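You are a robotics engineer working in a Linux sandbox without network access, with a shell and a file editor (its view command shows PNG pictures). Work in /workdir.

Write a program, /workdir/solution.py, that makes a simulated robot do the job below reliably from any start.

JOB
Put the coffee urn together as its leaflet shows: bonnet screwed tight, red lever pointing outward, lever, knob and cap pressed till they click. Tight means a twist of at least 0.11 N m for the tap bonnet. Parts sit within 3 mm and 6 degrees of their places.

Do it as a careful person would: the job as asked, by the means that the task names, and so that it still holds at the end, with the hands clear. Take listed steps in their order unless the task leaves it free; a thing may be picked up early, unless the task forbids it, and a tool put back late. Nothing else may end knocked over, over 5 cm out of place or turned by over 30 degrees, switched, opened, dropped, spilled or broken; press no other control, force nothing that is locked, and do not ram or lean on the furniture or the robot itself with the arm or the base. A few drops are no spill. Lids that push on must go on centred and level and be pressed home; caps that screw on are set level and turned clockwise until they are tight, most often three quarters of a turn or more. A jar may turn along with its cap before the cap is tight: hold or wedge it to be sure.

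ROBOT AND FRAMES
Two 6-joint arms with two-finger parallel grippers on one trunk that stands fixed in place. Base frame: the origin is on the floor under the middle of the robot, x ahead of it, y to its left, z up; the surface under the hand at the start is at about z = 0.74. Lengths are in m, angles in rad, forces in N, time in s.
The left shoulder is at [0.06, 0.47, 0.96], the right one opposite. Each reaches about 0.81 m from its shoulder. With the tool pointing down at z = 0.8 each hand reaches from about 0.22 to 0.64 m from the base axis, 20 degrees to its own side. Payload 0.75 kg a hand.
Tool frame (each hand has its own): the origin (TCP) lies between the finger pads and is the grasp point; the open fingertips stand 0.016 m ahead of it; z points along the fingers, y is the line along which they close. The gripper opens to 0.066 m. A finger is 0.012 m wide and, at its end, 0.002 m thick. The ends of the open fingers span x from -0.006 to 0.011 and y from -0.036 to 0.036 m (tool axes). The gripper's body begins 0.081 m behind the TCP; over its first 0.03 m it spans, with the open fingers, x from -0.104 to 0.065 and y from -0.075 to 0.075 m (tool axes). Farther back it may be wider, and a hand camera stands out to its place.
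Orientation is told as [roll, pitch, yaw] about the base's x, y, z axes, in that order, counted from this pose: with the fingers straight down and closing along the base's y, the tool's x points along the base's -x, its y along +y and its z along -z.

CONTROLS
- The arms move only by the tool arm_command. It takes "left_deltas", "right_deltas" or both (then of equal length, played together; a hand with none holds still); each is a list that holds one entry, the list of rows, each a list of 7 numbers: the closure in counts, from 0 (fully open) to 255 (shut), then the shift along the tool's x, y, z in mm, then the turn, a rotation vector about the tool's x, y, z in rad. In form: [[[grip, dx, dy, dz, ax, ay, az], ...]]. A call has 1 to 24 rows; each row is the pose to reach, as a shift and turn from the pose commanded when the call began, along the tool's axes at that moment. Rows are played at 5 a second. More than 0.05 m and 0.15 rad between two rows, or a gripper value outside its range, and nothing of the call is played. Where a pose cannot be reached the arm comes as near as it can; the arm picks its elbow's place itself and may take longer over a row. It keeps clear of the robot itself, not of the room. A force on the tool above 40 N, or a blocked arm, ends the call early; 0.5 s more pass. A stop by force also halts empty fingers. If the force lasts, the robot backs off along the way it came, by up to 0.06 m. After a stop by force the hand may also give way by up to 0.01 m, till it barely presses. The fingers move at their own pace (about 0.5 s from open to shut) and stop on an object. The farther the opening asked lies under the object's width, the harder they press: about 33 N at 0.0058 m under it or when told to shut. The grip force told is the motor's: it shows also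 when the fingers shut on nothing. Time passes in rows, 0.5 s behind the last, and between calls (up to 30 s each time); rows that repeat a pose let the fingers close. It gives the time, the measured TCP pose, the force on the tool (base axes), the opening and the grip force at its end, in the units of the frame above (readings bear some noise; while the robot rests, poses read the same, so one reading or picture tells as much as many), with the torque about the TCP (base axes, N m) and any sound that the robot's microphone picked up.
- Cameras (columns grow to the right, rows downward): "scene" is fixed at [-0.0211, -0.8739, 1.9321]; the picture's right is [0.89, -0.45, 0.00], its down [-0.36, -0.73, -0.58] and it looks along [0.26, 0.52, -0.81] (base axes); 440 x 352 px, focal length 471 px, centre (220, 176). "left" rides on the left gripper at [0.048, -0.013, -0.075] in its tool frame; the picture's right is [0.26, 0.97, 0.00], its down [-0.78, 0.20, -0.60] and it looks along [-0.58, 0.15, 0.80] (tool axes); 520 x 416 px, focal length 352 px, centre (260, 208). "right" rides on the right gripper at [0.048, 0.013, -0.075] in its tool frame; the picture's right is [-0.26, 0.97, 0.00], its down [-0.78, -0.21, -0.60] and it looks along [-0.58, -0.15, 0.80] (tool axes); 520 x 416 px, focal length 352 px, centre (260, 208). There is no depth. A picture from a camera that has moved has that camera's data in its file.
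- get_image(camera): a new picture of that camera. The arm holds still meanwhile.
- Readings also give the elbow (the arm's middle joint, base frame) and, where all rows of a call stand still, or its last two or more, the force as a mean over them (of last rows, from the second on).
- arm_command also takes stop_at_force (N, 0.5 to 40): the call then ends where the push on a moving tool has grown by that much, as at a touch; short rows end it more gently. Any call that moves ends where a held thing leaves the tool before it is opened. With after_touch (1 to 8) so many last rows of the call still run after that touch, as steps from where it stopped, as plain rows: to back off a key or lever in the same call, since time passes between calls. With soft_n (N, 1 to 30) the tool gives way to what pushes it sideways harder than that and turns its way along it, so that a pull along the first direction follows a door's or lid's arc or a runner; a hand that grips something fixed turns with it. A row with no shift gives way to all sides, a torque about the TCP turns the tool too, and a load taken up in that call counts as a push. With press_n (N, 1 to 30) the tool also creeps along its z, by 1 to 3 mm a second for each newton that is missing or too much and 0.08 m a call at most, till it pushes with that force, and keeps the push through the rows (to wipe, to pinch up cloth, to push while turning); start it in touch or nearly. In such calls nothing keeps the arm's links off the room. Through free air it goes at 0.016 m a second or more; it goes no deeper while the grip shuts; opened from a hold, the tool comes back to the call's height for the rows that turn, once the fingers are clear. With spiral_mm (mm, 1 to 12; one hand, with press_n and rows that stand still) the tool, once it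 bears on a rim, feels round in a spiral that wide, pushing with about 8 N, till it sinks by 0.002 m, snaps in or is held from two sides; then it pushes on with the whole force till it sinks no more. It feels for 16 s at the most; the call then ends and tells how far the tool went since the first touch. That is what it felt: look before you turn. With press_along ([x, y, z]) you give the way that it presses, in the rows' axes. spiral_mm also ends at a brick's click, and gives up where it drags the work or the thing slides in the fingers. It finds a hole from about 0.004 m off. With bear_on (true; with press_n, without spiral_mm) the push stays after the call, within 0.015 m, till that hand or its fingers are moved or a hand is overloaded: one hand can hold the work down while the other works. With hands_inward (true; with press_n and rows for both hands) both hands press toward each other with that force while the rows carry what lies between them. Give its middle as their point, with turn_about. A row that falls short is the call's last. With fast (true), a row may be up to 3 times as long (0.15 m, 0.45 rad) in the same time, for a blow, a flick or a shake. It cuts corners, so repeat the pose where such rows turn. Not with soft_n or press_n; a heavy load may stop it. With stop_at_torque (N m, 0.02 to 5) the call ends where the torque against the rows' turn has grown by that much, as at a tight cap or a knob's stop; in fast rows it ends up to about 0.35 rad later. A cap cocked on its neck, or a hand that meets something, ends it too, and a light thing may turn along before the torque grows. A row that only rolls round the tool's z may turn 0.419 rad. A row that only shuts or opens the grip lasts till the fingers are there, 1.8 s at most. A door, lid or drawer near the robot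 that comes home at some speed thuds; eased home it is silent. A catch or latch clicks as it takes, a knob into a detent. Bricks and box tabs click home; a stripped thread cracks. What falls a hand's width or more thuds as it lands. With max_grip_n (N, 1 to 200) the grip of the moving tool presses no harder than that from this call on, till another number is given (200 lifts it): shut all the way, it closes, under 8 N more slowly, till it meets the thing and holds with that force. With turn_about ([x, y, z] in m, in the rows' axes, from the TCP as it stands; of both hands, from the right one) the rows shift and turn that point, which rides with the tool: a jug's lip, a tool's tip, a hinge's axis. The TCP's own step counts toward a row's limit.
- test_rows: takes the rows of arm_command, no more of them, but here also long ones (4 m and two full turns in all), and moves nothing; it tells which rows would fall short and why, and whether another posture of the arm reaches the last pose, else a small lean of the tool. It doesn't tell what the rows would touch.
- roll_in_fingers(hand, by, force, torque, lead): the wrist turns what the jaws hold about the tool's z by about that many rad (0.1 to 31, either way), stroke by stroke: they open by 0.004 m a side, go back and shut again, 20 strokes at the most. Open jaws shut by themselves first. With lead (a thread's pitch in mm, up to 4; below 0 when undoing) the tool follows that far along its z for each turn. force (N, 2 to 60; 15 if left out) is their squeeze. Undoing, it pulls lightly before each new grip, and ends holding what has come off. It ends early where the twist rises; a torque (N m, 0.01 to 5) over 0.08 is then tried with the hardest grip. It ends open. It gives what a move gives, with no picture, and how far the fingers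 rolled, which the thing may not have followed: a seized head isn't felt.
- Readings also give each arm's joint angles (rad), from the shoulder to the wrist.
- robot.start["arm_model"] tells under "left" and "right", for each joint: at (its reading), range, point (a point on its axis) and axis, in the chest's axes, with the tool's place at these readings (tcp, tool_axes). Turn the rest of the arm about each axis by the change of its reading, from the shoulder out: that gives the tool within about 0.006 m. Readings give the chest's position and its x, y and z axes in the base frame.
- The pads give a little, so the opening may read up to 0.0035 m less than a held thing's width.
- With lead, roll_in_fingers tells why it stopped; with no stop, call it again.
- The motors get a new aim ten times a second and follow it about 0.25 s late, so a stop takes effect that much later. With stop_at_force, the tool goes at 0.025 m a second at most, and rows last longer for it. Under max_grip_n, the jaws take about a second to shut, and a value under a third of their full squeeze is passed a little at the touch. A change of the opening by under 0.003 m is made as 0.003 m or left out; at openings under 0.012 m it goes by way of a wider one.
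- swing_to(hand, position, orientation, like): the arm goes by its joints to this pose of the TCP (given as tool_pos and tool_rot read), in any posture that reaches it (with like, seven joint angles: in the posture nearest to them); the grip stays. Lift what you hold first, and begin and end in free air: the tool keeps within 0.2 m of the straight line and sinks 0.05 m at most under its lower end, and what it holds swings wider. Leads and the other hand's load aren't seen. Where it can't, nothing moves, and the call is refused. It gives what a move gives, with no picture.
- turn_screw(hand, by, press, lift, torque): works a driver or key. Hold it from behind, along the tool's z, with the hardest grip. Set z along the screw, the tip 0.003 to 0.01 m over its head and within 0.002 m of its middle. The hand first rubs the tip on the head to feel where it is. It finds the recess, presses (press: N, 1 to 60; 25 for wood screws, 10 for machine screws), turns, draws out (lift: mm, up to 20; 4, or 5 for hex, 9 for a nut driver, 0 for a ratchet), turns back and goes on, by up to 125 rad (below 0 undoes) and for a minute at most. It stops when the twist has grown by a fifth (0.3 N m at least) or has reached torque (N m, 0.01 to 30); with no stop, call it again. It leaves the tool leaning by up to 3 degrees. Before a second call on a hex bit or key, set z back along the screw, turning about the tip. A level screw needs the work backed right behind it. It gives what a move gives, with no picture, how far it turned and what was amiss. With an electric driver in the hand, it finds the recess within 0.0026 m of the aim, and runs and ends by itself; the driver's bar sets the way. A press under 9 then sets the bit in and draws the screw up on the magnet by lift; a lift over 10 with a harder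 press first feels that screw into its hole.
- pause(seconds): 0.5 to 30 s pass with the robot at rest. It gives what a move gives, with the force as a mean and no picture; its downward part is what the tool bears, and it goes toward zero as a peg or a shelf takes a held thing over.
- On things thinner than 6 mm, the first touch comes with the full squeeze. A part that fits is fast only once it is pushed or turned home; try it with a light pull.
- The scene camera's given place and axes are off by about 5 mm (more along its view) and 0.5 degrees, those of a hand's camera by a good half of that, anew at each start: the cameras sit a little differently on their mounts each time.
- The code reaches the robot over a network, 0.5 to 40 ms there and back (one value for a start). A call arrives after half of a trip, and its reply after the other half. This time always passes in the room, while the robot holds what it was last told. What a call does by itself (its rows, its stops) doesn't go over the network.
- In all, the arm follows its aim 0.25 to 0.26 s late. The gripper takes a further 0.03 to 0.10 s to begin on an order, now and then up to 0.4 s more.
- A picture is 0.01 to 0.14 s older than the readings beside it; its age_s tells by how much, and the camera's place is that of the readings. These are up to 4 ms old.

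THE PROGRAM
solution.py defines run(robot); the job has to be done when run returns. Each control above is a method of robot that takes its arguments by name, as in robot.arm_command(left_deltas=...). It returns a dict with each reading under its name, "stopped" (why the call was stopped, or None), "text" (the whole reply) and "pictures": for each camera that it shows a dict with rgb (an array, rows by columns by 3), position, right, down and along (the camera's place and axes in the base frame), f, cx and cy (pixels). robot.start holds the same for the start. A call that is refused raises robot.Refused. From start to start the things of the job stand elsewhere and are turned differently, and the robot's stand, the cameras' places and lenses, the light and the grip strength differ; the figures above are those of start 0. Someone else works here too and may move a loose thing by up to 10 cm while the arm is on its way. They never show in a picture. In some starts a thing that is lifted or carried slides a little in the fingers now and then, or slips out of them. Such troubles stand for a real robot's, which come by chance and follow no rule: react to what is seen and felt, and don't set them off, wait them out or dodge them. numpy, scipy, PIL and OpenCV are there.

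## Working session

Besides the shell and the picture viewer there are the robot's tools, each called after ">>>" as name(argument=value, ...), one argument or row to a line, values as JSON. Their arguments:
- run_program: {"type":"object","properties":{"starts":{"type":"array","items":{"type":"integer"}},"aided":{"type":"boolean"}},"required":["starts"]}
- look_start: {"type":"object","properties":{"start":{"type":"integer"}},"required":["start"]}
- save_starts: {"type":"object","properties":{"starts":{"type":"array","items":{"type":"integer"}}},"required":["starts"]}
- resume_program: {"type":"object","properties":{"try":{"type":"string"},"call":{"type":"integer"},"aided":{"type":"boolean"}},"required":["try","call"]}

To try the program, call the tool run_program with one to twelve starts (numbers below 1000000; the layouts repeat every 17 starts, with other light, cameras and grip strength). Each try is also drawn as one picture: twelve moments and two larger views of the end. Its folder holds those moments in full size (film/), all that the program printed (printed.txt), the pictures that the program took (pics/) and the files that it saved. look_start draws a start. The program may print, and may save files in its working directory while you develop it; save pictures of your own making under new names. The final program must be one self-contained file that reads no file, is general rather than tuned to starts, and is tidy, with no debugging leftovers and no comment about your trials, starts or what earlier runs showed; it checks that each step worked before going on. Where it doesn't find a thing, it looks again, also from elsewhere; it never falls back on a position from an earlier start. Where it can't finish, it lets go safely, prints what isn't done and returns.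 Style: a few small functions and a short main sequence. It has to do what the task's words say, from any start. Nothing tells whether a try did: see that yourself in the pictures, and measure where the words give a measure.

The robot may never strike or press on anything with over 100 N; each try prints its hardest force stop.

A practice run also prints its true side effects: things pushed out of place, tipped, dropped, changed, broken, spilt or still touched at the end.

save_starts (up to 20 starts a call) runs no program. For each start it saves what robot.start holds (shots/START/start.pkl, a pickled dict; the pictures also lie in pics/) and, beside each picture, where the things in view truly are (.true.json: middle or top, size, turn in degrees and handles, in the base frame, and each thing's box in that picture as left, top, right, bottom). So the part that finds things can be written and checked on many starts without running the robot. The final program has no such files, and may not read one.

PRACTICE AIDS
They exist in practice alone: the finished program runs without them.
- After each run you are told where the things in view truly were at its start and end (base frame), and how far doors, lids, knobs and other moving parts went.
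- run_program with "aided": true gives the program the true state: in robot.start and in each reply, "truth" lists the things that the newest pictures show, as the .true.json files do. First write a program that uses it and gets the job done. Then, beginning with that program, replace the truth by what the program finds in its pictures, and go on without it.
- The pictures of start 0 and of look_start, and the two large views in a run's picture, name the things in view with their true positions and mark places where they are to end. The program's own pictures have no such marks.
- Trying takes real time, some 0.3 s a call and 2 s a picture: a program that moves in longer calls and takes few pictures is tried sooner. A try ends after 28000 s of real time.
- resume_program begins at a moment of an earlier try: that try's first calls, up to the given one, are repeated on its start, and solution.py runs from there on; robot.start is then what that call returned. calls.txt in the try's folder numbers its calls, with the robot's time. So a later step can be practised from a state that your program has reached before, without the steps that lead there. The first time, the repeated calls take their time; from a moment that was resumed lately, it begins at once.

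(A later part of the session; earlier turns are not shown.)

```bash
cd /workdir; cat src/e_plan.py src/f_find.py
```

```text
# ---------------------------------------------------------------- planning

@dataclass
class Fit:
    """How a part is held and where it goes. Lengths in mm, heights above the table, forces in N."""
    site: tuple       # place of its axis on the urn
    guides: tuple     # the pieces whose outline shows that place
    arrive: float     # height of its underside as it comes in
    entry: float      # ... as it begins to engage
    seat: float       # ... when it is home
    hold: float       # height of the fingertips on the part
    width: float      # its width there
    squeeze: float
    drop: float = 0   # how far it may slide home by itself
    press: float = 5  # the hardest push while it is held
    search: float = 2.2  # how far around its place it is tried when it catches
    reach: float = 3  # how far level fingers would reach past its axis
    share: float = 0.85  # of the allowed error, above which it is worth another try
    keyed: bool = False
    play: float = 16  # how much wider than the part the fingers open
    offset: float = 0  # how far from its axis it is gripped
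    roll: float = 0   # by how much the grip is turned about the part's x axis
    heading: float = None  # the only heading of the hand at which the fingers meet it squarely

    def at(self, height):
        return Pose(np.r_[self.site, height] * MM)


FITS = {
    "plunger": Fit(TAP, ("tap",), 105, 71, 46, 44, 6.8, 25),
    "spring": Fit(TAP, ("plunger", "tap"), 140, 111, 75.5, 6.5, 12.4, 8, drop=6),
    "bonnet": Fit(TAP, ("plunger", "tap"), 137, 111, 64, 14, 36.6, 20, drop=6, reach=11),
    "lever": Fit(TAP, ("plunger", "bonnet"), 140, 111, 99, 7, 18, 40, press=26, keyed=True),
    "seal": Fit(GAUGE, ("gauge",), 90, 58.3, 45, 19, 20, 6, press=25, share=0.45),
    "tube": Fit(GAUGE, ("seal", "gauge"), 100, 72.5, 46, 78, 12, 25, press=7),
    "cap": Fit(GAUGE, ("tube", "seal"), 195, 168, 156, 6.5, 20, 35, press=12),
    "pump": Fit(POT, ("pot",), 192, 46, 38, 129, 12, 30, search=4.5),
    "basket": Fit(POT, ("pump",), 208, 184, 108, 33, 19.6, 40, drop=10),
    "spreader": Fit(POT, ("pump", "basket"), 208, 184, 156, 10, 23.4, 30, drop=3),
    "lid": Fit(POT, ("pot", "pump", "spreader"), 205, 176, 166.5, 30, 40, 40, search=3.5),
    "knob": Fit(POT, ("lid",), 230, 205.5, 197, 16.5, 36, 40, press=22),
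}
CLICKING = ("lever", "cap", "knob")
REVERSIBLE = ("spring", "seal", "tube")
HANDLE = np.array([70.5, -59.1, 155.5]) * MM
TILTS = np.radians(np.arange(-170, 181, 10))
HEADINGS = np.radians(np.arange(0, 360, 15))
FINGERTIP = np.array([0.0025, 0, 0.016])
PLATFORM = (0.172, 0.818)  # x and z of the front edge of the robot's platform
SCREW_STROKE = 0.45
TIGHT = 0.11  # N m
ALLOWED_SHIFT, ALLOWED_ANGLE = 3 * MM, np.radians(6)


def box_surface(low, high):
    points = np.array(list(itertools.product(*(np.linspace(a, b, 2 + (b - a) // 15) for a, b in zip(low, high)))))
    return points[((points == low) | (points == high)).any(1)] * MM


HOUSING = np.vstack([box_surface((-25, -77, -100), (25, 77, -77)), box_surface((40, -30, -95), (68, 30, -72)),
                     box_surface((-108, -30, -140), (-25, 30, -88))])
FINGER = np.vstack([np.linspace(tip, root, 9) for tip, root in [
    ((-2, 0, 16), (-25, 3, -55)), ((7.5, 0, 16), (28, 3, -55)), ((-2, 2, 16), (-25, 25, -55)),
    ((7.5, 2, 16), (28, 25, -55)), ((2.5, 2, 16), (2, 25, -55))]] + [box_surface((-30, 3, -72), (36, 28, -55)) / MM]) * MM


class Obstacles:
    """The table, the robot's platform, the leaflet's side of the table and some bodies."""

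    def __init__(self, bodies):
        self.solids = [(solid, frame) for body in bodies for _, solid, frame in body.solids(SHAPES, FITTINGS)]
        self.centres = np.reshape([frame.p for _, frame in self.solids], (-1, 3))
        self.reach = np.array([solid.radius + solid.top * np.sin(frame.lean) for solid, frame in self.solids]) + 0.06
        self.tops = np.array([frame.p[2] + solid.top + solid.radius * np.sin(frame.lean) for solid, frame in self.solids]) + 0.06

    def distance(self, points, slim_count=0):
        """So many of the first points may reach into hollow things."""
        (x, y, z), slim = points.T, np.arange(len(points)) < slim_count
        platform = np.maximum(x - PLATFORM[0], z - PLATFORM[1])
        columns = np.maximum(np.hypot(x - 0.06, np.abs(y) - 0.47) - 0.08, z - 0.99)
        leaflet = np.max([0.66 + 0.6 * (z - TABLE) - x, np.abs(y) - 0.38, z - 1.01], 0)
        gaps = np.min([z - TABLE, platform, columns, leaflet], 0)
        near = (np.hypot(x - self.centres[:, :1], y - self.centres[:, 1:2]) < self.reach[:, None]) & (z < self.tops[:, None])
        for k in np.flatnonzero(near.any(1)):
            solid, frame = self.solids[k]
            gaps[near[k]] = np.minimum(gaps[near[k]], solid.distance(frame.into(points[near[k]]), slim[near[k]]))
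        return gaps

    def gaps(self, arm, q, width, load=np.zeros((0, 3)), reaching_in=False):
        """Distances of points on the hand, its load and the forearm, with how far each lies behind the fingertips."""
        tool, elbow = arm.pose_at(q), links(arm.side, q)[2][2]
        finger = FINGER + [0, width / 2, 0]
        hand = np.r_[finger, finger * [1, -1, 1], HOUSING, load]
        wrist = tool.p - 0.2 * tool.axis
        limbs = np.r_[np.linspace(tool.p - 0.12 * tool.axis, wrist, 4), np.linspace(wrist, elbow, 9)]
        gaps = self.distance(np.r_[tool.out(hand), limbs], 2 * len(finger) * reaching_in)
        gaps[len(hand):] -= 0.04
        return gaps, np.r_[0.016 - hand[:, 2], [0.1] * len(limbs)]

    def room(self, arm, q, width):
        """The hand's clearance as a multiple of what it needs."""
        gaps, behind = self.gaps(arm, q, width, reaching_in=True)
        return (gaps / np.clip(0.0012 + 0.06 * behind, 0, 0.006)).min()


def grasp_on(fit, heading, tilt):
    """The tool's pose in the frame of the part that it holds. Leaning fingers reach a little past its axis."""
    middle = Pose(np.array([fit.offset, 0, fit.hold]) * MM, rot([fit.roll, 0, 0]))
    return middle @ hand_pose(fit.reach * MM * np.sin(tilt) * rot_z(heading)[:, 0], heading, tilt) @ Pose(-FINGERTIP)


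def stand_off(hand, share=1.0):
    return hand + share * (0.02 * UP - 0.045 * hand.axis)


def behind(hand, share=1.0):
    """A pose from which the camera has what the hand is going to grip well within its picture."""
    return hand + share * (0.012 * UP + hand.R @ [0.012, 0, -0.05])


def opening(fit):
    return (fit.width + fit.play) * MM


def strain(arm, poses, width, obstacles):
    """A cost for working at these poses: endless where the arm cannot reach them or would touch something."""
    angles = []
    for pose in poses:
        angles.append(arm.joints(pose))
        if joint_room(angles[-1]) < 0 or np.abs(angles[-1] - angles[0]).max() > 1.1:
            return np.inf
    room = np.inf
    for q in angles:
        room = min(room, obstacles.room(arm, q, width))
        if room < 1:
            return np.inf
    from_body = min(norm(np.maximum(pose.p[::2] - PLATFORM, 0)) for pose in poses)
    cramped = 1.5 * np.exp(-min(map(joint_room, angles)) / 0.12) + 4 / room**3 + 60 * max(0.06 - from_body, 0)
    return cramped + 0.25 * angles[0][3]**2 + 0.04 * angles[0][5]**2


def lifting(hand):
    return [stand_off(hand, 0.5), stand_off(hand), hand + 0.04 * UP]


def strain_tables(arms, fit, pose, bodies, passes=lifting):
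    """For each arm, the strain of each tilt and heading for a part at this pose; passes(hand) lists where else the hand has to go."""
    tables = {arm: np.full((len(TILTS), len(HEADINGS)), np.inf) for arm in arms}
    obstacles, others = Obstacles(bodies), Obstacles([body for body in bodies if body.pose is not pose])
    for (i, tilt), (j, heading), arm in itertools.product(enumerate(TILTS), enumerate(HEADINGS), arms):
        hand = pose @ grasp_on(fit, heading, tilt)
        possible = hand.axis[2] < -0.4 and (fit.heading is None or abs(np.sin(heading - fit.heading)) < 0.01)
        cost = strain(arm, [hand, *passes(hand)], opening(fit), obstacles) if possible else np.inf
        if cost < np.inf:
            closing = min(others.room(arm, arm.joints(hand), (fit.width + play) * MM) for play in (0, fit.play / 2))
            slant = np.arctan2(-hand.R[2, 0], -hand.R[2, 2])
            tables[arm][i, j] = cost + 0.8 * (slant - 0.2)**2 + (1 / closing**3 if closing > 1 else np.inf)
    return tables


@dataclass
class Route:
    """One arm's way of taking a part and of holding it over its goal, against which it is then turned by `turn`."""
    cost: float
    arm: Arm
    fit: Fit
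    grasp: Pose
    turn: Pose
    spot: Pose = None


def best_route(fit, takes, puts, slack=0):
    """The part may be let go so many steps of tilt short of its goal, to tip the rest of the way by itself."""
    routes, turning = [], np.where(np.eye(len(HEADINGS)), 0, np.inf if fit.keyed else 0)
    for arm, short in itertools.product(takes, range(-slack, slack + 1)):
        total = takes[arm][:, :, None] + np.roll(puts[arm], short, 0)[:, None, :] + turning + 1.5 * abs(short)
        i, j, k = np.unravel_index(total.argmin(), total.shape)
        grasp = grasp_on(fit, HEADINGS[j], TILTS[i])
        routes.append(Route(total.min(), arm, fit, grasp, grasp_on(fit, HEADINGS[k], TILTS[(i - short) % len(TILTS)]) @ grasp.inv()))
    return min(routes, key=lambda route: route.cost)


def ground(bodies, low, high, step):
    """A grid of places on the table and on the trays among these bodies."""
    x, y = np.mgrid[low[0]:high[0]:step, low[1]:high[1]:step].reshape(2, -1)
    places = np.c_[x, y, np.full(len(x), TABLE)]
    for tray in (body for body in bodies if "tray" in body.name):
        places[outside_tray(tray.pose, places) < -0.005, 2] += 0.004
    return places


def free_spots(part, urn, bodies):
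    """Places with room for the part and free air above it, those in front of the urn first. None is nearer to the table's edge than the trays."""
    solid, obstacles = SHAPES[part.name][0], Obstacles([body for body in bodies if body is not part])
    reach = max(0.045, solid.radius + 0.012, part.fallen * (solid.top / 2 + 0.02))
    column = np.array([rot_z(angle)[:, 0] * radius + height * UP for angle in HEADINGS
                       for radius in np.linspace(0.01, reach, 7) for height in (0.006, 0.05, 0.11, 0.15)])
    spots, front = [], min(body.pose.p[0] for body in bodies if "tray" in body.name) - TRAY_HALF[0] + solid.radius
    for spot in sorted(ground(bodies, (max(front, 0.26), -0.5), (0.55, 0.5), 0.02), key=lambda spot: norm(spot - urn.pose.p + [0.22, 0, 0])):
        if all(norm(spot - other) > 0.07 for other in spots) and obstacles.distance(spot + column).min() > 0.002:
            spots.append(spot)
            yield spot


def resting(name, R):
    """A part in this attitude on a flat surface, with its middle over the origin."""
    turned = Body(name, Pose(R=R))
    return Pose(-np.r_[turned.middle[:2], turned.outline()[:, 2].min()], R)


def attitudes(name, kind, yaws=HEADINGS):
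    """The ways in which a part may rest standing, lying or inverted."""
    if name == "lever":
        leans = {"standing": [(0.26, 0), (0, 0)], "lying": [(np.pi / 2, 1.51), (np.pi / 2, -1.51)], "inverted": [(3.08, 0)]}[kind]
    elif kind == "lying":
        leans = [({"plunger": 1.45, "pump": 1.71}.get(name, np.pi / 2), 0)]
    elif kind == "standing" or name in ("bonnet", "cap", "knob"):
        leans, yaws = [(np.pi * (kind == "inverted"), 0)], yaws[:1]
    else:
        leans = []
    return [resting(name, rot_z(yaw) @ rot_y(lean) @ rot_z(spin)) for lean, spin in leans for yaw in yaws]


def handling(part):
    """How a part is held to be moved about or turned over on the table, and how to get it out of a tight corner."""
    fit, top = FITS[part.name], SHAPES[part.name][0].top / MM
    hold = top - 9 if part.pose.lean > 2.4 else max(fit.hold, min(13.5, top - 4.5))
    if part.name == "pump" and part.fallen:  # this is where it balances
        hold = 45
    usual = replace(fit, hold=hold, reach=1.5 if part.fallen else fit.reach)
    if part.name != "lever" or not part.fallen:
        return usual, replace(usual, play=7)
    by_hub = usual if part.pose.lean > 2.4 else replace(usual, hold=top / 2, width=top, roll=np.pi / 2, heading=0)
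    return replace(usual, hold=13, width=50, squeeze=20, offset=16, heading=np.pi / 2), replace(by_hub, play=9)


def stages(part, urn):
    """The attitudes in which a part may be put down on its way: standing, and for one that has fallen, those before that."""
    name, yaws = part.name, HEADINGS[::3]
    if name == "lever" and part.fallen:
        standing = [resting(name, rot_z(yaw)) for yaw in yaws]
    else:
        standing = attitudes(name, "standing", [urn.pose.yaw])[:name != "tube"]
    return [standing, attitudes(name, "lying", yaws), attitudes(name, "inverted", yaws)][:1 + part.fallen + (part.pose.lean > 2.4)]


def routes_for(arms, part, urn, bodies):
    """The direct route to the urn and, where that is awkward, routes to spots from which a better one leads there."""
    name, rest = part.name, [body for body in bodies if body is not part]
    moving, cornered = handling(part)
    fit, slack = replace(FITS[name], reach=moving.reach), 2 * (part.fallen and SHAPES[name][0].top < 0.04)

    def fitting(hand):
        axis = (urn.pose @ fit.at(0)).p
        strokes = [hand.turned(angle, axis) for angle in (-SCREW_STROKE, SCREW_STROKE) if name == "bonnet"]
        return [stand_off(hand), hand + UP * (fit.arrive - fit.seat - fit.drop) * MM, *strokes]

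    def tables(grip, pose):
        return strain_tables(arms, grip, pose, [*rest, Body(name, pose)])

    puts = strain_tables(arms, fit, urn.pose @ fit.at(fit.seat + fit.drop), rest, fitting)
    routes = [best_route(fit, tables(fit, part.pose), puts)]
    if part.fallen:
        routes[0].cost += {"tube": 0, "pump": np.inf}.get(name, 4)
    if routes[0].cost < 3:
        return routes
    takes, spots = tables(moving, part.pose), list(itertools.islice(free_spots(part, urn, bodies), 6 if moving.offset else 4))
    if all(np.isinf(table).all() for table in takes.values()):
        takes = tables(cornered, part.pose)
    else:
        cornered = None
    ahead = [puts if name == "tube" else {arm: table + np.inf for arm, table in puts.items()}]
    for stage, poses in enumerate(stages(part, urn)):
        if stage and min(route.cost for route in routes) < 3 + 4 * stage:
            break
        goals = {arm: np.min([goal[arm] for goal in ahead], 0) for arm in arms}
        for pose, spot in ((pose + spot, spot) for spot in spots for pose in poses):
            there = tables(moving, pose)
            if stage:
                onward = 2 + best_route(moving, there, goals, slack).cost
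            else:
                onward = 3 if moving.offset else best_route(fit, tables(fit, pose), puts).cost
            route = best_route(cornered, takes, tables(cornered, pose)) if cornered else best_route(moving, takes, there, slack)
            routes.append(replace(route, cost=route.cost + 1 + onward, spot=resting(name, (pose @ route.turn).R) + spot))
            ahead.append({arm: table + onward for arm, table in there.items()})
    return routes


def plan(arms, part, urn, bodies):
    """The best route for a part. One that lies and is alike at both ends may be taken either way up."""
    poses, options = [part.pose], []
    if part.name in REVERSIBLE and part.fallen:
        poses.append(part.pose @ Pose(UP * SHAPES[part.name][0].top, rot_y(np.pi)))
    for pose in poses:
        part.pose = pose if FITS[part.name].keyed else Pose(pose.p, rot_z(bearing(pose.axis)) @ rot_y(pose.lean))
        options += [(route, part.pose) for route in routes_for(arms, part, urn, bodies)]
    route, part.pose = min(options, key=lambda option: option[0].cost)
    if route.cost == np.inf:
        raise Trouble(f"there is no way to take the {part.name}")
    return route


def raised(arm, q, rise):
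    """The joint angles that hold the hand higher up and, where that is out of reach, nearer to the shoulder."""
    pose = arm.pose_at(q) + rise * UP
    while joint_room(arm.joints(pose)) < 0 and norm(pose.p[:2] - shoulder(arm.side)[:2]) > 0.45:
        pose += 0.01 * unit(shoulder(arm.side) - pose.p) * [1, 1, 0]
    return np.clip(arm.joints(pose), JOINT_LOW, JOINT_HIGH)


def way_to(arm, end, obstacles):
    """Joint waypoints from where the arm is to the end that keep the hand and its load well clear."""
    load = arm.pose.into(arm.held.outline()) if arm.held else np.zeros((0, 3))

    def gap(q):
        return obstacles.gaps(arm, q, arm.width, load)[0].min()

    ends, ways = np.array([[gap(arm.q)], [gap(end)]]), []
    for rises in sorted(itertools.product((0, 0.06, 0.13, 0.2), repeat=2), key=sum):
        way = [arm.q, *(raised(arm, q, rise) for q, rise in zip((arm.q, end), rises) if rise), end]
        path = np.vstack([np.linspace(a, b, 2 + int(np.abs((b - a) * [2, 2, 1.5, 1, 1, 0.5]).max() / 0.06)) for a, b in zip(way, way[1:])])
        places = np.array([arm.pose_at(q).p for q in path])
        gaps, away = np.array([gap(q) for q in path]), norm(places - places[[0, -1], None])
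        if (gaps > np.minimum((ends - 0.004 + 0.04 * away).min(0), 0.01)).all():
            ways.append(((np.minimum((ends + 0.25 * away).min(0), 0.03) - gaps).max(), way[1:]))
            if ways[-1][0] < 0.002:
                break
    if not ways:
        raise Trouble(f"the {arm.name} arm has no clear way")
    return min(ways, key=lambda entry: entry[0])[1]


# ----------------------------------------------------------------- finding

STEEL, BLACK = (-0.1, 0.06, 0.08), (-1.3, 0.1, 0.06)
RED, RUST, CLEAR = (-1.0, 0.06, 1.1), (-1.3, -0.24, 0.83), (-0.1, 0.1, -0.02)
# Points of each part (mm) with the tints that show there. The parts are looked for in this order.
MARKS = {
    "lid": {(0, 0, 30): (-2.2, 0.22, 0.02), (0, 50, 15): STEEL, (0, -50, 15): STEEL},
    "basket": {(0, 30, 25): STEEL, (0, -30, 25): STEEL},
    "spreader": {(0, 35, 3): STEEL, (0, -35, 3): STEEL},
    "pump": {(0, 0, 5): STEEL},
    "lever": {(0, 0, 14): RED, (32, 0, 14): RED},
    "seal": {(0, 0, 6): RUST, (0, 0, 20): RUST},
    "bonnet": {(0, 0, 14): BLACK},
    "plunger": {(0, 0, 14): STEEL, (0, 0, 52): BLACK},
    "cap": {(0, 0, 9): STEEL},
    "spring": {(0, 0, 8): (-0.7, 0.12, 0.06)},
    "knob": {(0, 0, 15): CLEAR},
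    "tube": {(0, 0, height): (-0.3, 0.14, -0.03) for height in (40, 70, 100)},
}
GRID = 0.0025


class Search:
    """Looks for parts in a set of views. What has been found hides its pixels from later searches."""

    def __init__(self, views, trays, known=(), doubts=()):
        self.views, self.trays, self.doubts = views, trays, doubts
        self.tints = [cv2.blur(view.tints(), (4, 4)) for view in views]
        self.edges = [self.edge_maps(view) for view in views]
        self.open = [view.clear.copy() for view in views]
        for body in known:
            self.explain(body)

    @staticmethod
    def edge_maps(view):
        """For eight directions, how clearly an edge runs near each pixel."""
        pixels = np.dstack(np.meshgrid(np.arange(view.rgb.shape[1]), np.arange(view.rgb.shape[0])))
        strengths = [view.edge_strength(pixels, rot_z(k * np.pi / 8)[:2, 0]) for k in range(8)]
        return np.array([cv2.dilate((s / (s + 4)).astype(np.float32), np.ones((3, 3))) for s in strengths])

    def explain(self, body):
        for view, mask in zip(self.views, self.open):
            for name, solid, frame in body.solids(SHAPES):
                points = frame.out(solid.outline(frame.into(view.camera.p), 0.005)[:, :3])
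                if name != "tube" and view.camera.into(points)[:, 2].min() > 0.02:
                    for part in np.array_split(view.pixels(points[np.argsort(points[:, 2])]), 2 if name == "pump" else 1):
                        cv2.fillConvexPoly(mask, cv2.convexHull(part.round().astype(np.int32)), 0)

    def colour_match(self, marks, attitude, places):
        """For each view and place: whether the marks are in view, and how well their colours agree."""
        points = places[:, None] + attitude.out(np.array(list(marks)) * MM)
        wanted = np.array(list(marks.values()))
        leeway = [0.6, 0.08, 0.035] + np.abs(wanted[:, 2:]) * [0, 0.1, 0.2]
        shown, match = [], []
        for view, tints, mask in zip(self.views, self.tints, self.open):
            pixels = view.pixels(points)
            shown.append(sample(mask, pixels).all((1, 2)))
            match.append(np.exp(-0.3 * (((sample(tints, pixels) - wanted) / leeway)**2).sum(2)).mean(1))
        return np.array(shown), np.array(match)

    def edge_match(self, body, shifts):
        """For each view and each small shift of the body: how much of its outline is in view, and how well it shows."""
        shown, match = np.zeros((2, len(self.views), len(shifts)))
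        for k, (view, maps, mask) in enumerate(zip(self.views, self.edges, self.open)):
            points, tangents = body.edges(view, gap=5)
            pixels, normals = view.normals(points, tangents)
            if view.shows(pixels).any():
                some = slice(None, None, 1 + len(points) // 80)
                u, v = np.clip(view.pixels(points[some] + shifts[:, None]).round().astype(int), 0, np.array(mask.shape[::-1]) - 1).T
                direction = np.round(bearing(normals[some].T) / np.pi * 8).astype(int)[:, None] % 8
                shown[k], match[k] = mask[v, u].mean(0), (mask[v, u] * maps[direction, v, u]).sum(0) / (mask[v, u].sum(0) + 3)
        return shown, match

    def best(self, body, attitudes, places, marks=None):
        """The score and pose of the likeliest place and attitude for the body."""
        trials = []
        for attitude in attitudes:
            colour = np.ones(len(places))
            if marks:
                colour = pooled(*self.colour_match(marks, attitude, places))
            for tile in tiles(places, colour > 0.35):
                trials.append((colour[tile].max(), attitude, places[tile], colour[tile]))
        scores = [(0.0, None)]
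        for _, attitude, spots, colour in sorted(trials, key=lambda trial: -trial[0])[:250]:
            body.pose = attitude + spots.mean(0)
            score = pooled(*self.edge_match(body, spots - spots.mean(0))) * np.sqrt(colour)
            score -= 0.05 * sum(norm((spots - place)[:, :2]) < 0.025 for name, place in self.doubts if name == body.name)
            scores.append((score.max(), attitude + spots[score.argmax()]))
        return max(scores, key=lambda entry: entry[0])

    def part(self, name, low, high, kinds):
        body, propped = Body(name, Pose()), UP * (0.008 if name == "spreader" else 0)
        poses = [pose + propped for kind in kinds for pose in attitudes(name, kind)]
        score, body.pose = self.best(body, poses, ground(self.trays, low, high, GRID), MARKS[name])
        return score, body

    def part_at(self, name, pose):
        body = Body(name, pose)
        shifts = np.mgrid[-4:5, -4:5, :1].reshape(3, -1).T * 2 * MM
        score, body.pose = self.best(body, [pose + -body.middle], body.middle + shifts)
        return score, body

    def urn(self, pieces, low, high):
        pot = Body("pot", Pose())
        score, pose = self.best(pot, [Pose()], ground([], low, high, GRID)[::2])
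        urn = Body("urn", pose, pieces)
        turns = [Pose(R=rot_z(yaw)) for yaw in np.radians(np.arange(120, 240, 1.5))]
        second, urn.pose = self.best(urn.only(("tap", "gauge")), turns, pose.p[None])
        return min(score, second), urn


def pooled(shown, match):
    """The mean over the views that show a place, with a little doubt where these are few."""
    return (shown * match).sum(0) / (shown.sum(0) + 0.4)


def tiles(places, chosen):
    """The indices of the chosen places, in groups that lie close together."""
    index = np.flatnonzero(chosen)
    keys = (places[index, :2] // 0.05) @ [1, 1000]
    return [index[keys == key] for key in np.unique(keys)]
```

```bash
cd /workdir; cat src/g_cell.py src/h_moves.py
```

```text
# ------------------------------------------------------------------- scene

PARKED = (0.27, 0.42, 1.08, -1.15, 0.6)
SURVEY = [(0.38, 0.16, 1.03, -2.0, -0.5), (0.28, 0.20, 1.03, -0.3, -0.4), (0.32, 0.04, 1.03, 1.2, -0.3), (0.50, 0.10, 1.03, 1.6, -0.5),
          (0.50, 0.22, 1.03, 1.4, -0.4), (0.36, 0.25, 1.02, 0.9, 0.2), (0.43, 0.46, 1.01, 0.3, -0.4), (0.52, 0.39, 1.02, -1.1, -0.4),
          (0.25, 0.52, 1.02, -1.5, -0.4), (0.33, 0.28, 1.02, -0.9, 0.15)]
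HALVES = {"right": ((0.18, -0.7), (0.74, 0.06)), "left": ((0.18, -0.06), (0.74, 0.66))}
LEFT_TRAY_PARTS = ("lid", "spreader", "knob")
TUBE_HOLDER = np.array([35, -85, 4]) * MM


def station(arm, x, y, z, heading=0.0, tilt=0.0):
    """A pose given for the left arm, mirrored for the right one."""
    return hand_pose((x, arm.side * y, z), arm.side * heading, tilt)


class Cell:
    """The two arms and what is known about the things on the table."""

    def __init__(self, robot):
        self.arms = [Arm(robot, "right"), Arm(robot, "left")]
        self.bodies = {}
        self.pieces = {piece: Pose() for piece in ("pot", "handles", "tap", "gauge")}
        self.surveys = 0
        self.job = None  # the part that is on its way to the urn or has not passed its check there yet
        self.put_aside = None  # the part that was last put down for another try
        self.doubts = []  # names of parts and places at which they have been tried for

    @property
    def urn(self):
        return self.bodies["urn"]

    @property
    def things(self):
        return list(self.bodies.values())

    def other(self, arm):
        return self.arms[arm is self.arms[0]]

    def obstacles(self, arm):
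        return Obstacles([body for body in self.things if body is not arm.held])

    def travel(self, arm, goal):
        """Takes the hand to its goal. Before it comes near the urn, the other hand's camera looks whether that is in its place."""
        other, end = self.other(arm), arm.joints(goal)
        if not (arm.steadying or other.steadying):
            self.park(other)
            if norm((goal.p - self.urn.pose.p)[:2]) < 0.22 < norm((arm.pose.p - self.urn.pose.p)[:2]):
                self.go(arm, raised(arm, end, np.clip(1.02 - goal.p[2], 0.02, 0.1)))
                self.watch(other)
        self.go(arm, end)

    def go(self, arm, end):
        for q in way_to(arm, end, self.obstacles(arm)):
            arm.swing(q)

    def park(self, arm):
        goal = station(arm, *PARKED)
        if norm(arm.pose.p - goal.p) > 0.03:
            self.go(arm, arm.joints(goal))

    def watch(self, arm):
        """Makes sure, with the parked hand's camera, that the urn still stands in its place."""
        arm.open()
        urn = self.urn.only(self.pieces)
        guesses = [(urn.pose, spread(sideways, 4 * MM, 0.01, 0.05), handicap) for sideways, handicap in ((6 * MM, 0), (40 * MM, 0.1))]
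        refit_among(urn, [arm.look()], [], guesses)
        if norm(urn.pose.p - self.urn.pose.p) > 0.028:
            raise Trouble("the urn has been moved")

    def reachable(self, arm, pose, posture):
        q = arm.joints(pose)
        return joint_room(q) > 0 and np.abs(q - posture).max() < 1.2 and self.obstacles(arm).room(arm, q, arm.width) > 1.5


def survey(arm, offset):
    """Looks over the arm's half of the table and calibrates the arm on the way. Returns the views and the tray."""
    views = []
    arm.open()
    for x, y, z, heading, tilt in SURVEY:
        arm.swing(arm.joints(station(arm, x, y, z, heading + offset, tilt)))
        views.append(arm.look())
    arm.swing(arm.joints(station(arm, *PARKED)))
    calibrate_mount(arm, views)
    calibrate_colour(arm, views)
    for view in views:
        view.place()
        view.mask_fingers()
    return views, Body(f"{arm.name} tray", calibrate_arm(arm, views))


def confirm_part(name, searches, poses):
    """The part, if it shows clearly in one of these poses. The spreader's many holes lend some support to any outline."""
    found = [searches["left" if pose.p[1] > 0 else "right"].part_at(name, pose) for pose in poses]
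    return max([(0.5 if name == "spreader" else 0.38, None), *found], key=lambda entry: entry[0])[1]


def find_part(name, searches):
    """Looks where the part belongs first. Another place or a lying part has to match clearly better."""
    near, far = ("left", "right") if name in LEFT_TRAY_PARTS else ("right", "left")
    standing, fallen = ["standing"], ["lying", "inverted"]
    best = 0.12, None
    for side, kinds, handicap in ((near, standing, 0), (near, fallen, 0.06), (far, standing, 0.04), (far, fallen, 0.08)):
        if best[0] < 0.4:
            score, body = searches[side].part(name, *HALVES[side], kinds)
            best = max(best, (score - handicap, body), key=lambda entry: entry[0])
    return best[1]


def find_things(cell, views, trays):
    """Finds the urn, then the loose parts that are where they are expected, then the others."""
    expected = {name: [cell.bodies[name].pose] if name in cell.bodies else [] for name in MARKS}
    expected["tube"].append(Pose(trays[0].pose.out(TUBE_HOLDER)))
    everywhere = views["right"] + views["left"]
    score, urn = Search(everywhere, trays).urn(cell.pieces, (0.33, -0.25), (0.7, 0.25))
    if score < 0.2:
        raise Trouble("the urn is not in view")
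    cell.bodies = {body.name: body for body in (*trays, urn)}
    searches = {side: Search(views[side], trays, [urn], cell.doubts) for side in views}
    for everywhere_else, name in itertools.product((False, True), MARKS):
        if name not in cell.pieces and name not in cell.bodies:
            part = find_part(name, searches) if everywhere_else else confirm_part(name, searches, expected[name])
            if part:
                cell.bodies[name] = part
                for search in searches.values():
                    search.explain(part)
    for part in cell.things[3:]:
        close = sorted(everywhere, key=lambda view: norm(view.camera.p - part.pose.p) + (not view.shows(view.pixels(part.pose.p))))
        locate(part, close[:3], cell.things, 2 * MM)


def locate(part, views, others, leeway):
    """Refits a loose part. Unless it looks clearly askew, it is taken to rest as it was thought to."""
    turn = 0.1 if part.name == "lever" or part.fallen else 0.01
    lean = 0.1 if part.name == "lever" else 0.01
    steady, askew, far = spread(leeway, 0.5 * leeway, lean, turn), spread(leeway, 0.7 * leeway, 0.1, turn), spread(2.5 * leeway, 2 * leeway, lean, turn)
    guesses = [(part.pose, steady, 0), (part.pose, askew, 0.05), (part.pose, far, 0.05)]
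    refit_among(part, views, others, guesses + swivelled(part, UP, steady))


def swivelled(part, axis, doubt):
    """Further guesses for the lever, which easily swivels about its hub."""
    angles = np.radians([-4, 4, -8, 8, -13, 13, -19, 19, -26, 26, -34, 34]) if FITS[part.name].keyed else []
    return [(Pose(part.pose.p, rot(angle * axis) @ part.pose.R), doubt, 0.04) for angle in angles]


def take_stock(cell):
    """Surveys the whole table, each time from somewhat other angles."""
    offset, views, trays = 0.25 * np.sin(2 * cell.surveys), {}, []
    cell.surveys += 1
    for arm in cell.arms:
        views[arm.name], tray = survey(arm, offset)
        trays.append(tray)
    find_things(cell, views, trays)


# ------------------------------------------------------------------- moves

FAINT, PLAIN = 0.28, 0.42  # outlines that show this well may be, or surely are, the thing sought


def aside(cell, arm, hand, posture):
    """Hand poses to both sides of this one, as far as the arm can take them."""
    poses = []
    for sign in (1, -1):
        tries = [hand + sign * sideways * hand.R[:, 1] for sideways in (0.03, 0.02, 0.01)]
        poses.append(next((pose for pose in tries if cell.reachable(arm, pose, posture)), hand))
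    return poses


def clarity(body, views, others):
    """How well the body shows, with allowance for the faint outline of glass."""
    return match(body, views, others) * {"knob": 1.3, "tube": 1.2}.get(body.name, 1)


def redness(point, views):
    return max(sample(view.tints(), view.pixels(point))[2] for view in views)


def expect(body, views, others, least=FAINT):
    if clarity(body, views, others) < least:
        raise Trouble(f"the {body.name} is not where it was")


def vantage(cell, arms, point, distance, slant=0):
    """The handiest arm and hand pose whose camera sees the point from this distance, between the fingertips.
    Hands that are tilted by about `slant` are preferred."""
    obstacles, found = Obstacles(cell.things), []
    for arm, heading, tilt in itertools.product(arms, HEADINGS, (0, 0.3, 0.5, 0.75, 1)):
        hand = hand_pose(point, heading, tilt) @ Pose(-arm.mount.out(distance * np.array([0, -0.15, 1])))
        sight = np.linspace((hand @ arm.mount).p, point, 12)[:-3]
        found.append((strain(arm, [hand], 0.066, obstacles) + abs(tilt - slant) + 3 * (obstacles.distance(sight).min() < 0), arm, hand))
    cost, arm, hand = min(found, key=lambda entry: entry[0])
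    if cost == np.inf:
        raise Trouble("no camera gets near enough")
    return arm, hand


def look_around(cell, arm, hand, posture):
    """Two views, from both sides of this pose."""
    arm.open()
    first, second = aside(cell, arm, hand, posture)
    cell.travel(arm, first)
    view = arm.look()
    arm.glide(second)
    return [view, arm.look()]


def bore_shows(cap, views):
    outward = np.array([cap.pose.R @ rot_z(angle)[:, 0] for angle in HEADINGS])
    rim = cap.pose.p + 6.3 * MM * outward, np.cross(cap.pose.axis, outward)
    return np.mean([outline_match(view, *view.normals(*rim)) for view in views]) > 0.33


def examine(cell, part):
    """Looks closely at a loose part to tell which way up it rests. Returns how well it shows."""
    middle = part.middle
    arm, hand = vantage(cell, cell.arms, middle, 0.15 + 0.8 * SHAPES[part.name][0].top)
    views = look_around(cell, arm, hand, arm.joints(hand))
    spot, doubt = ground(cell.things, middle, middle + 0.001, 1)[0], spread(5 * MM, 2.5 * MM, 0.06, 0.12)

    def fit_as(*kinds, also=()):
        poses = [*also, *(pose + spot for kind in kinds for pose in attitudes(part.name, kind))]
        refit_among(part, views, cell.things, [(pose, doubt, 0) for pose in poses], convincing=1)

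    fit_as("standing", "lying", "inverted", also=[part.pose])
    if part.name == "cap" and abs(part.pose.axis[2]) > 0.7:  # only its bore tells its two ends apart
        fit_as("inverted")
        if not bore_shows(part, views):
            fit_as("standing")
    return clarity(part, views, cell.things)


def grip(arm, part, fit):
    arm.close(fit.squeeze)
    if not (0.6 if part.name in ("seal", "spring") else 0.85) * fit.width - 2 < arm.width / MM < fit.width + 3:
        arm.open(opening(fit))
        raise Trouble(f"the fingers missed the {part.name}")
    arm.held, arm.in_hand, arm.taken_from = part, arm.pose.inv() @ part.pose, part.pose
    arm.in_hand.p[1] -= arm.in_hand.out(np.array([fit.offset, 0, fit.hold]) * MM)[1]


def release(arm, width):
    arm.held = None
    arm.open(width)
    arm.glide(stand_off(arm.pose))


def pick(cell, part, route):
    """Looks at the part from two places on the way down, grips it and lifts it."""
    arm, views = route.arm, []
    arm.clicked = False

    def look(leeway, least):
        views.append(arm.look())
        locate(part, views, cell.things, leeway)
        expect(part, views[-1:], cell.things, least)
        return part.pose @ route.grasp

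    arm.open(opening(route.fit))
    hand = part.pose @ route.grasp
    posture = arm.joints(hand)
    above = behind(hand) if cell.reachable(arm, behind(hand), posture) else stand_off(hand)
    cell.travel(arm, max(aside(cell, arm, above, posture), key=lambda pose: norm(pose.p - above.p)))
    hand = look(3 * MM, 0.8 * FAINT)
    arm.glide(stand_off(hand, 0.9), stand_off(hand, 0.3))
    arm.settle(look(1.5 * MM, 0.65 * FAINT), 0.0012)
    grip(arm, part, route.fit)
    arm.glide(arm.pose + 0.04 * UP)


def check_hold(arm, view, others=()):
    """Finds how the held part sits between the fingers, where it may have slid or swung."""
    part, tool = arm.held, arm.pose
    if part.name == "spring":  # its coils give no clear outline between the fingers
        return
    (across, closing, along), pivot = tool.R.T, tool.out(FINGERTIP - [0, 0, 0.004])
    swing = np.r_[np.cross(closing, part.pose.p - pivot), closing]
    narrow = spread(0.4 * MM, MM, 0.005, 0.05) + scatter(0.015 * swing, np.r_[MM * closing, 0, 0, 0])
    wide = narrow + scatter(0.08 * swing, np.r_[3 * MM * across, 0, 0, 0], np.r_[3 * MM * along, 0, 0, 0])
    guesses, soft = [(part.pose, narrow, 0), (part.pose, wide, 0.05), *swivelled(part, part.pose.axis, wide)], part.name == "seal"
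    if soft:  # it flattens, swells a little in the other directions, and swings at a light touch
        flattening = max(0, 0.95 - arm.width / (FITS["seal"].width * MM))
        part.squash = flattening * (0.1 * np.eye(3) - 1.1 * scatter(closing @ part.pose.R))
        guesses += [(Pose(pivot, rot(sign * angle * closing)) @ (part.pose + -pivot), narrow + scatter(0.04 * swing), 0.01)
                    for angle in (0.1, 0.2, 0.32, 0.46) for sign in (1, -1)]
    refit_among(part, [view], others, guesses, convincing=1 if soft else 0.55)
    arm.in_hand, part.squash = tool.inv() @ part.pose, np.zeros((3, 3))


def scatter(*twists):
    return sum(np.outer(twist, twist) for twist in twists)


def lower(arm, goal, step=0.003):
    """Lowers the hand toward its goal until something stops it."""
    heights = [arm.pose.p[2] - goal.p[2]]
    while heights[-1] > 0.001 and (len(heights) < 3 or heights[-3] - heights[-1] > 0.5 * step):
        arm.glide(goal + max(heights[-1] - step, 0) * UP)
        heights.append(arm.pose.p[2] - goal.p[2])


def push(arm, goal, force):
    """Bears down with this force at the fingertips, keeping the hand above its goal."""
    hand = goal + max(arm.pose.p[2] - goal.p[2] - 0.0015, 0) * UP
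    q = arm.joints(hand)
    aim = arm.order(q, arm.joints(hand + -0.003 * UP) - q, np.r_[force, np.cross(hand.R @ FINGERTIP, force)])
    arm.play([(arm.aim + aim) / 2, aim, aim])


def drive(arm, goal, most, brace=np.zeros(3), creep=0.007):
    """Pushes toward the goal, harder while nothing gives, until a click or the force `most`, or until the hand creeps aside.
    Hard pushes lean along `brace`."""
    force, correction, start = 2.0, np.zeros(3), arm.pose.p
    for _ in range(40):
        if arm.clicked or arm.reply["stopped"] or arm.pose.p[2] < goal.p[2] + 0.001 or norm((arm.pose.p - start)[:2]) > creep:
            break
        before = arm.pose.p[2]
        push(arm, goal + correction, -force * UP + 0.45 * max(force - 8, 0) * brace)
        gained = (before - arm.pose.p[2]) / MM
        if force >= most and gained < 0.7:
            break
        force = np.clip(force + max(3 - 1.5 * gained, -3), 0, most)
        correction = 0.7 * correction + 0.5 * (goal.p - arm.pose.p) * [1, 1, 0]
    arm.ease()


def set_down(cell, arm, rest):
    """Puts the held part on the table in this pose."""
    cell.travel(arm, (rest + 0.04 * UP) @ arm.in_hand.inv())
    check_hold(arm, arm.look())
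    arm.settle((rest + 0.006 * UP) @ arm.in_hand.inv())
    lower(arm, (rest + -0.004 * UP) @ arm.in_hand.inv())
    arm.ease()
    arm.held.pose = rest + (arm.held.pose.p - rest.p) * [1, 1, 0]
    release(arm, arm.width + 0.017)


def set_aside(cell, arm):
    """Puts the held part on the handiest free spot, the same way up as it was taken."""
    part, obstacles = arm.held, cell.obstacles(arm)
    arm.glide(arm.pose_at(raised(arm, arm.q, max(0.02, TABLE + FITS[part.name].arrive * MM - part.pose.p[2]))))

    def cost(rest):
        hand = rest @ arm.in_hand.inv() + 0.003 * UP
        return strain(arm, [hand, *lifting(hand)], arm.width + 0.017, obstacles)

    poses = [resting(part.name, rot_z(yaw) @ arm.taken_from.R) for yaw in HEADINGS]
    rests = [pose + spot for spot in itertools.islice(free_spots(part, cell.urn, cell.things), 12) for pose in poses]
    if not rests or cost(min(rests, key=cost)) == np.inf:
        raise Trouble(f"there is no place for the {part.name}")
    set_down(cell, arm, min(rests, key=cost))
    cell.job, cell.put_aside = None, part


def scout(cell, arm, hand, posture, guides, parts=()):
    """Measures the urn and some of its pieces from a little behind this pose of the hand. Returns these pieces, the rest and the views."""
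    urn = cell.urn
    arm.open()
    poses = [back(hand, share) for share in (1, 1.4, 1.9, 2.5, 0) for back in (behind, stand_off)]
    hand = next((pose for pose in poses if cell.reachable(arm, pose, posture)), None)
    if hand is None:
        raise Trouble(f"the {arm.name} arm cannot look at the urn")
    views = look_around(cell, arm, hand, posture)
    urn.covariance = spread(4.5 * MM, 2.5 * MM, 0.003, 0.015)
    refit(urn, views, parts, together=True)
    expect(urn, views, parts)
    site, rest = urn.only(guides), urn.only(set(urn.pieces) - set(guides))
    site.covariance = spread(2.5 * MM, 2 * MM, 0.0005, 0.0005)
    refit(site, views, [rest, *parts], together=True)
    return site, rest, views


def fingertips_on(cell, arms, point):
    """The handiest arm and pose for bearing down on a point with the fingertips. The pose is None where there is none."""
    obstacles = Obstacles([body for body in cell.things if all(body is not arm.held for arm in arms)])

    def cost(arm, hand):
        stretched = np.exp((JOINT_LOW[2] - arm.joints(hand)[2]) / 0.3)
        return strain(arm, [hand + 0.004 * UP, stand_off(hand)], 0.016, obstacles) + 2 * (hand.lean - np.pi)**2 + 5 * stretched

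    hands = [hand_pose(point, heading, tilt) @ Pose((-0.007, 0, -0.016)) for heading in HEADINGS for tilt in np.arange(0.15, 1, 0.15)]
    arm, hand = min(itertools.product(arms, hands), key=lambda way: cost(*way))
    return arm, hand if cost(arm, hand) < np.inf else None


@contextlib.contextmanager
def steadied(cell, arm):
    """Keeps the urn from tipping: this hand bears on the handle opposite the gauge. Gives the force that the gauge can then take."""
    urn, before = cell.urn, cell.urn.pose
    _, hand = fingertips_on(cell, [arm], before.out(HANDLE))
    if hand is None:
        yield 19
        return
    arm.steadying = True
    try:
        scout(cell, arm, hand, arm.joints(hand), ("pot",))
        hand = urn.pose @ before.inv() @ hand
        arm.open(0.016)
        arm.glide(hand + 0.008 * UP)
        lower(arm, hand + -0.008 * UP)
        for force in (5, 10):
            push(arm, hand + -0.008 * UP, -force * UP)
        yield 30
    finally:
        urn.pose, arm.steadying = before, False
        arm.ease()
        arm.glide(arm.pose + 0.01 * UP, stand_off(arm.pose))
        cell.park(arm)
```

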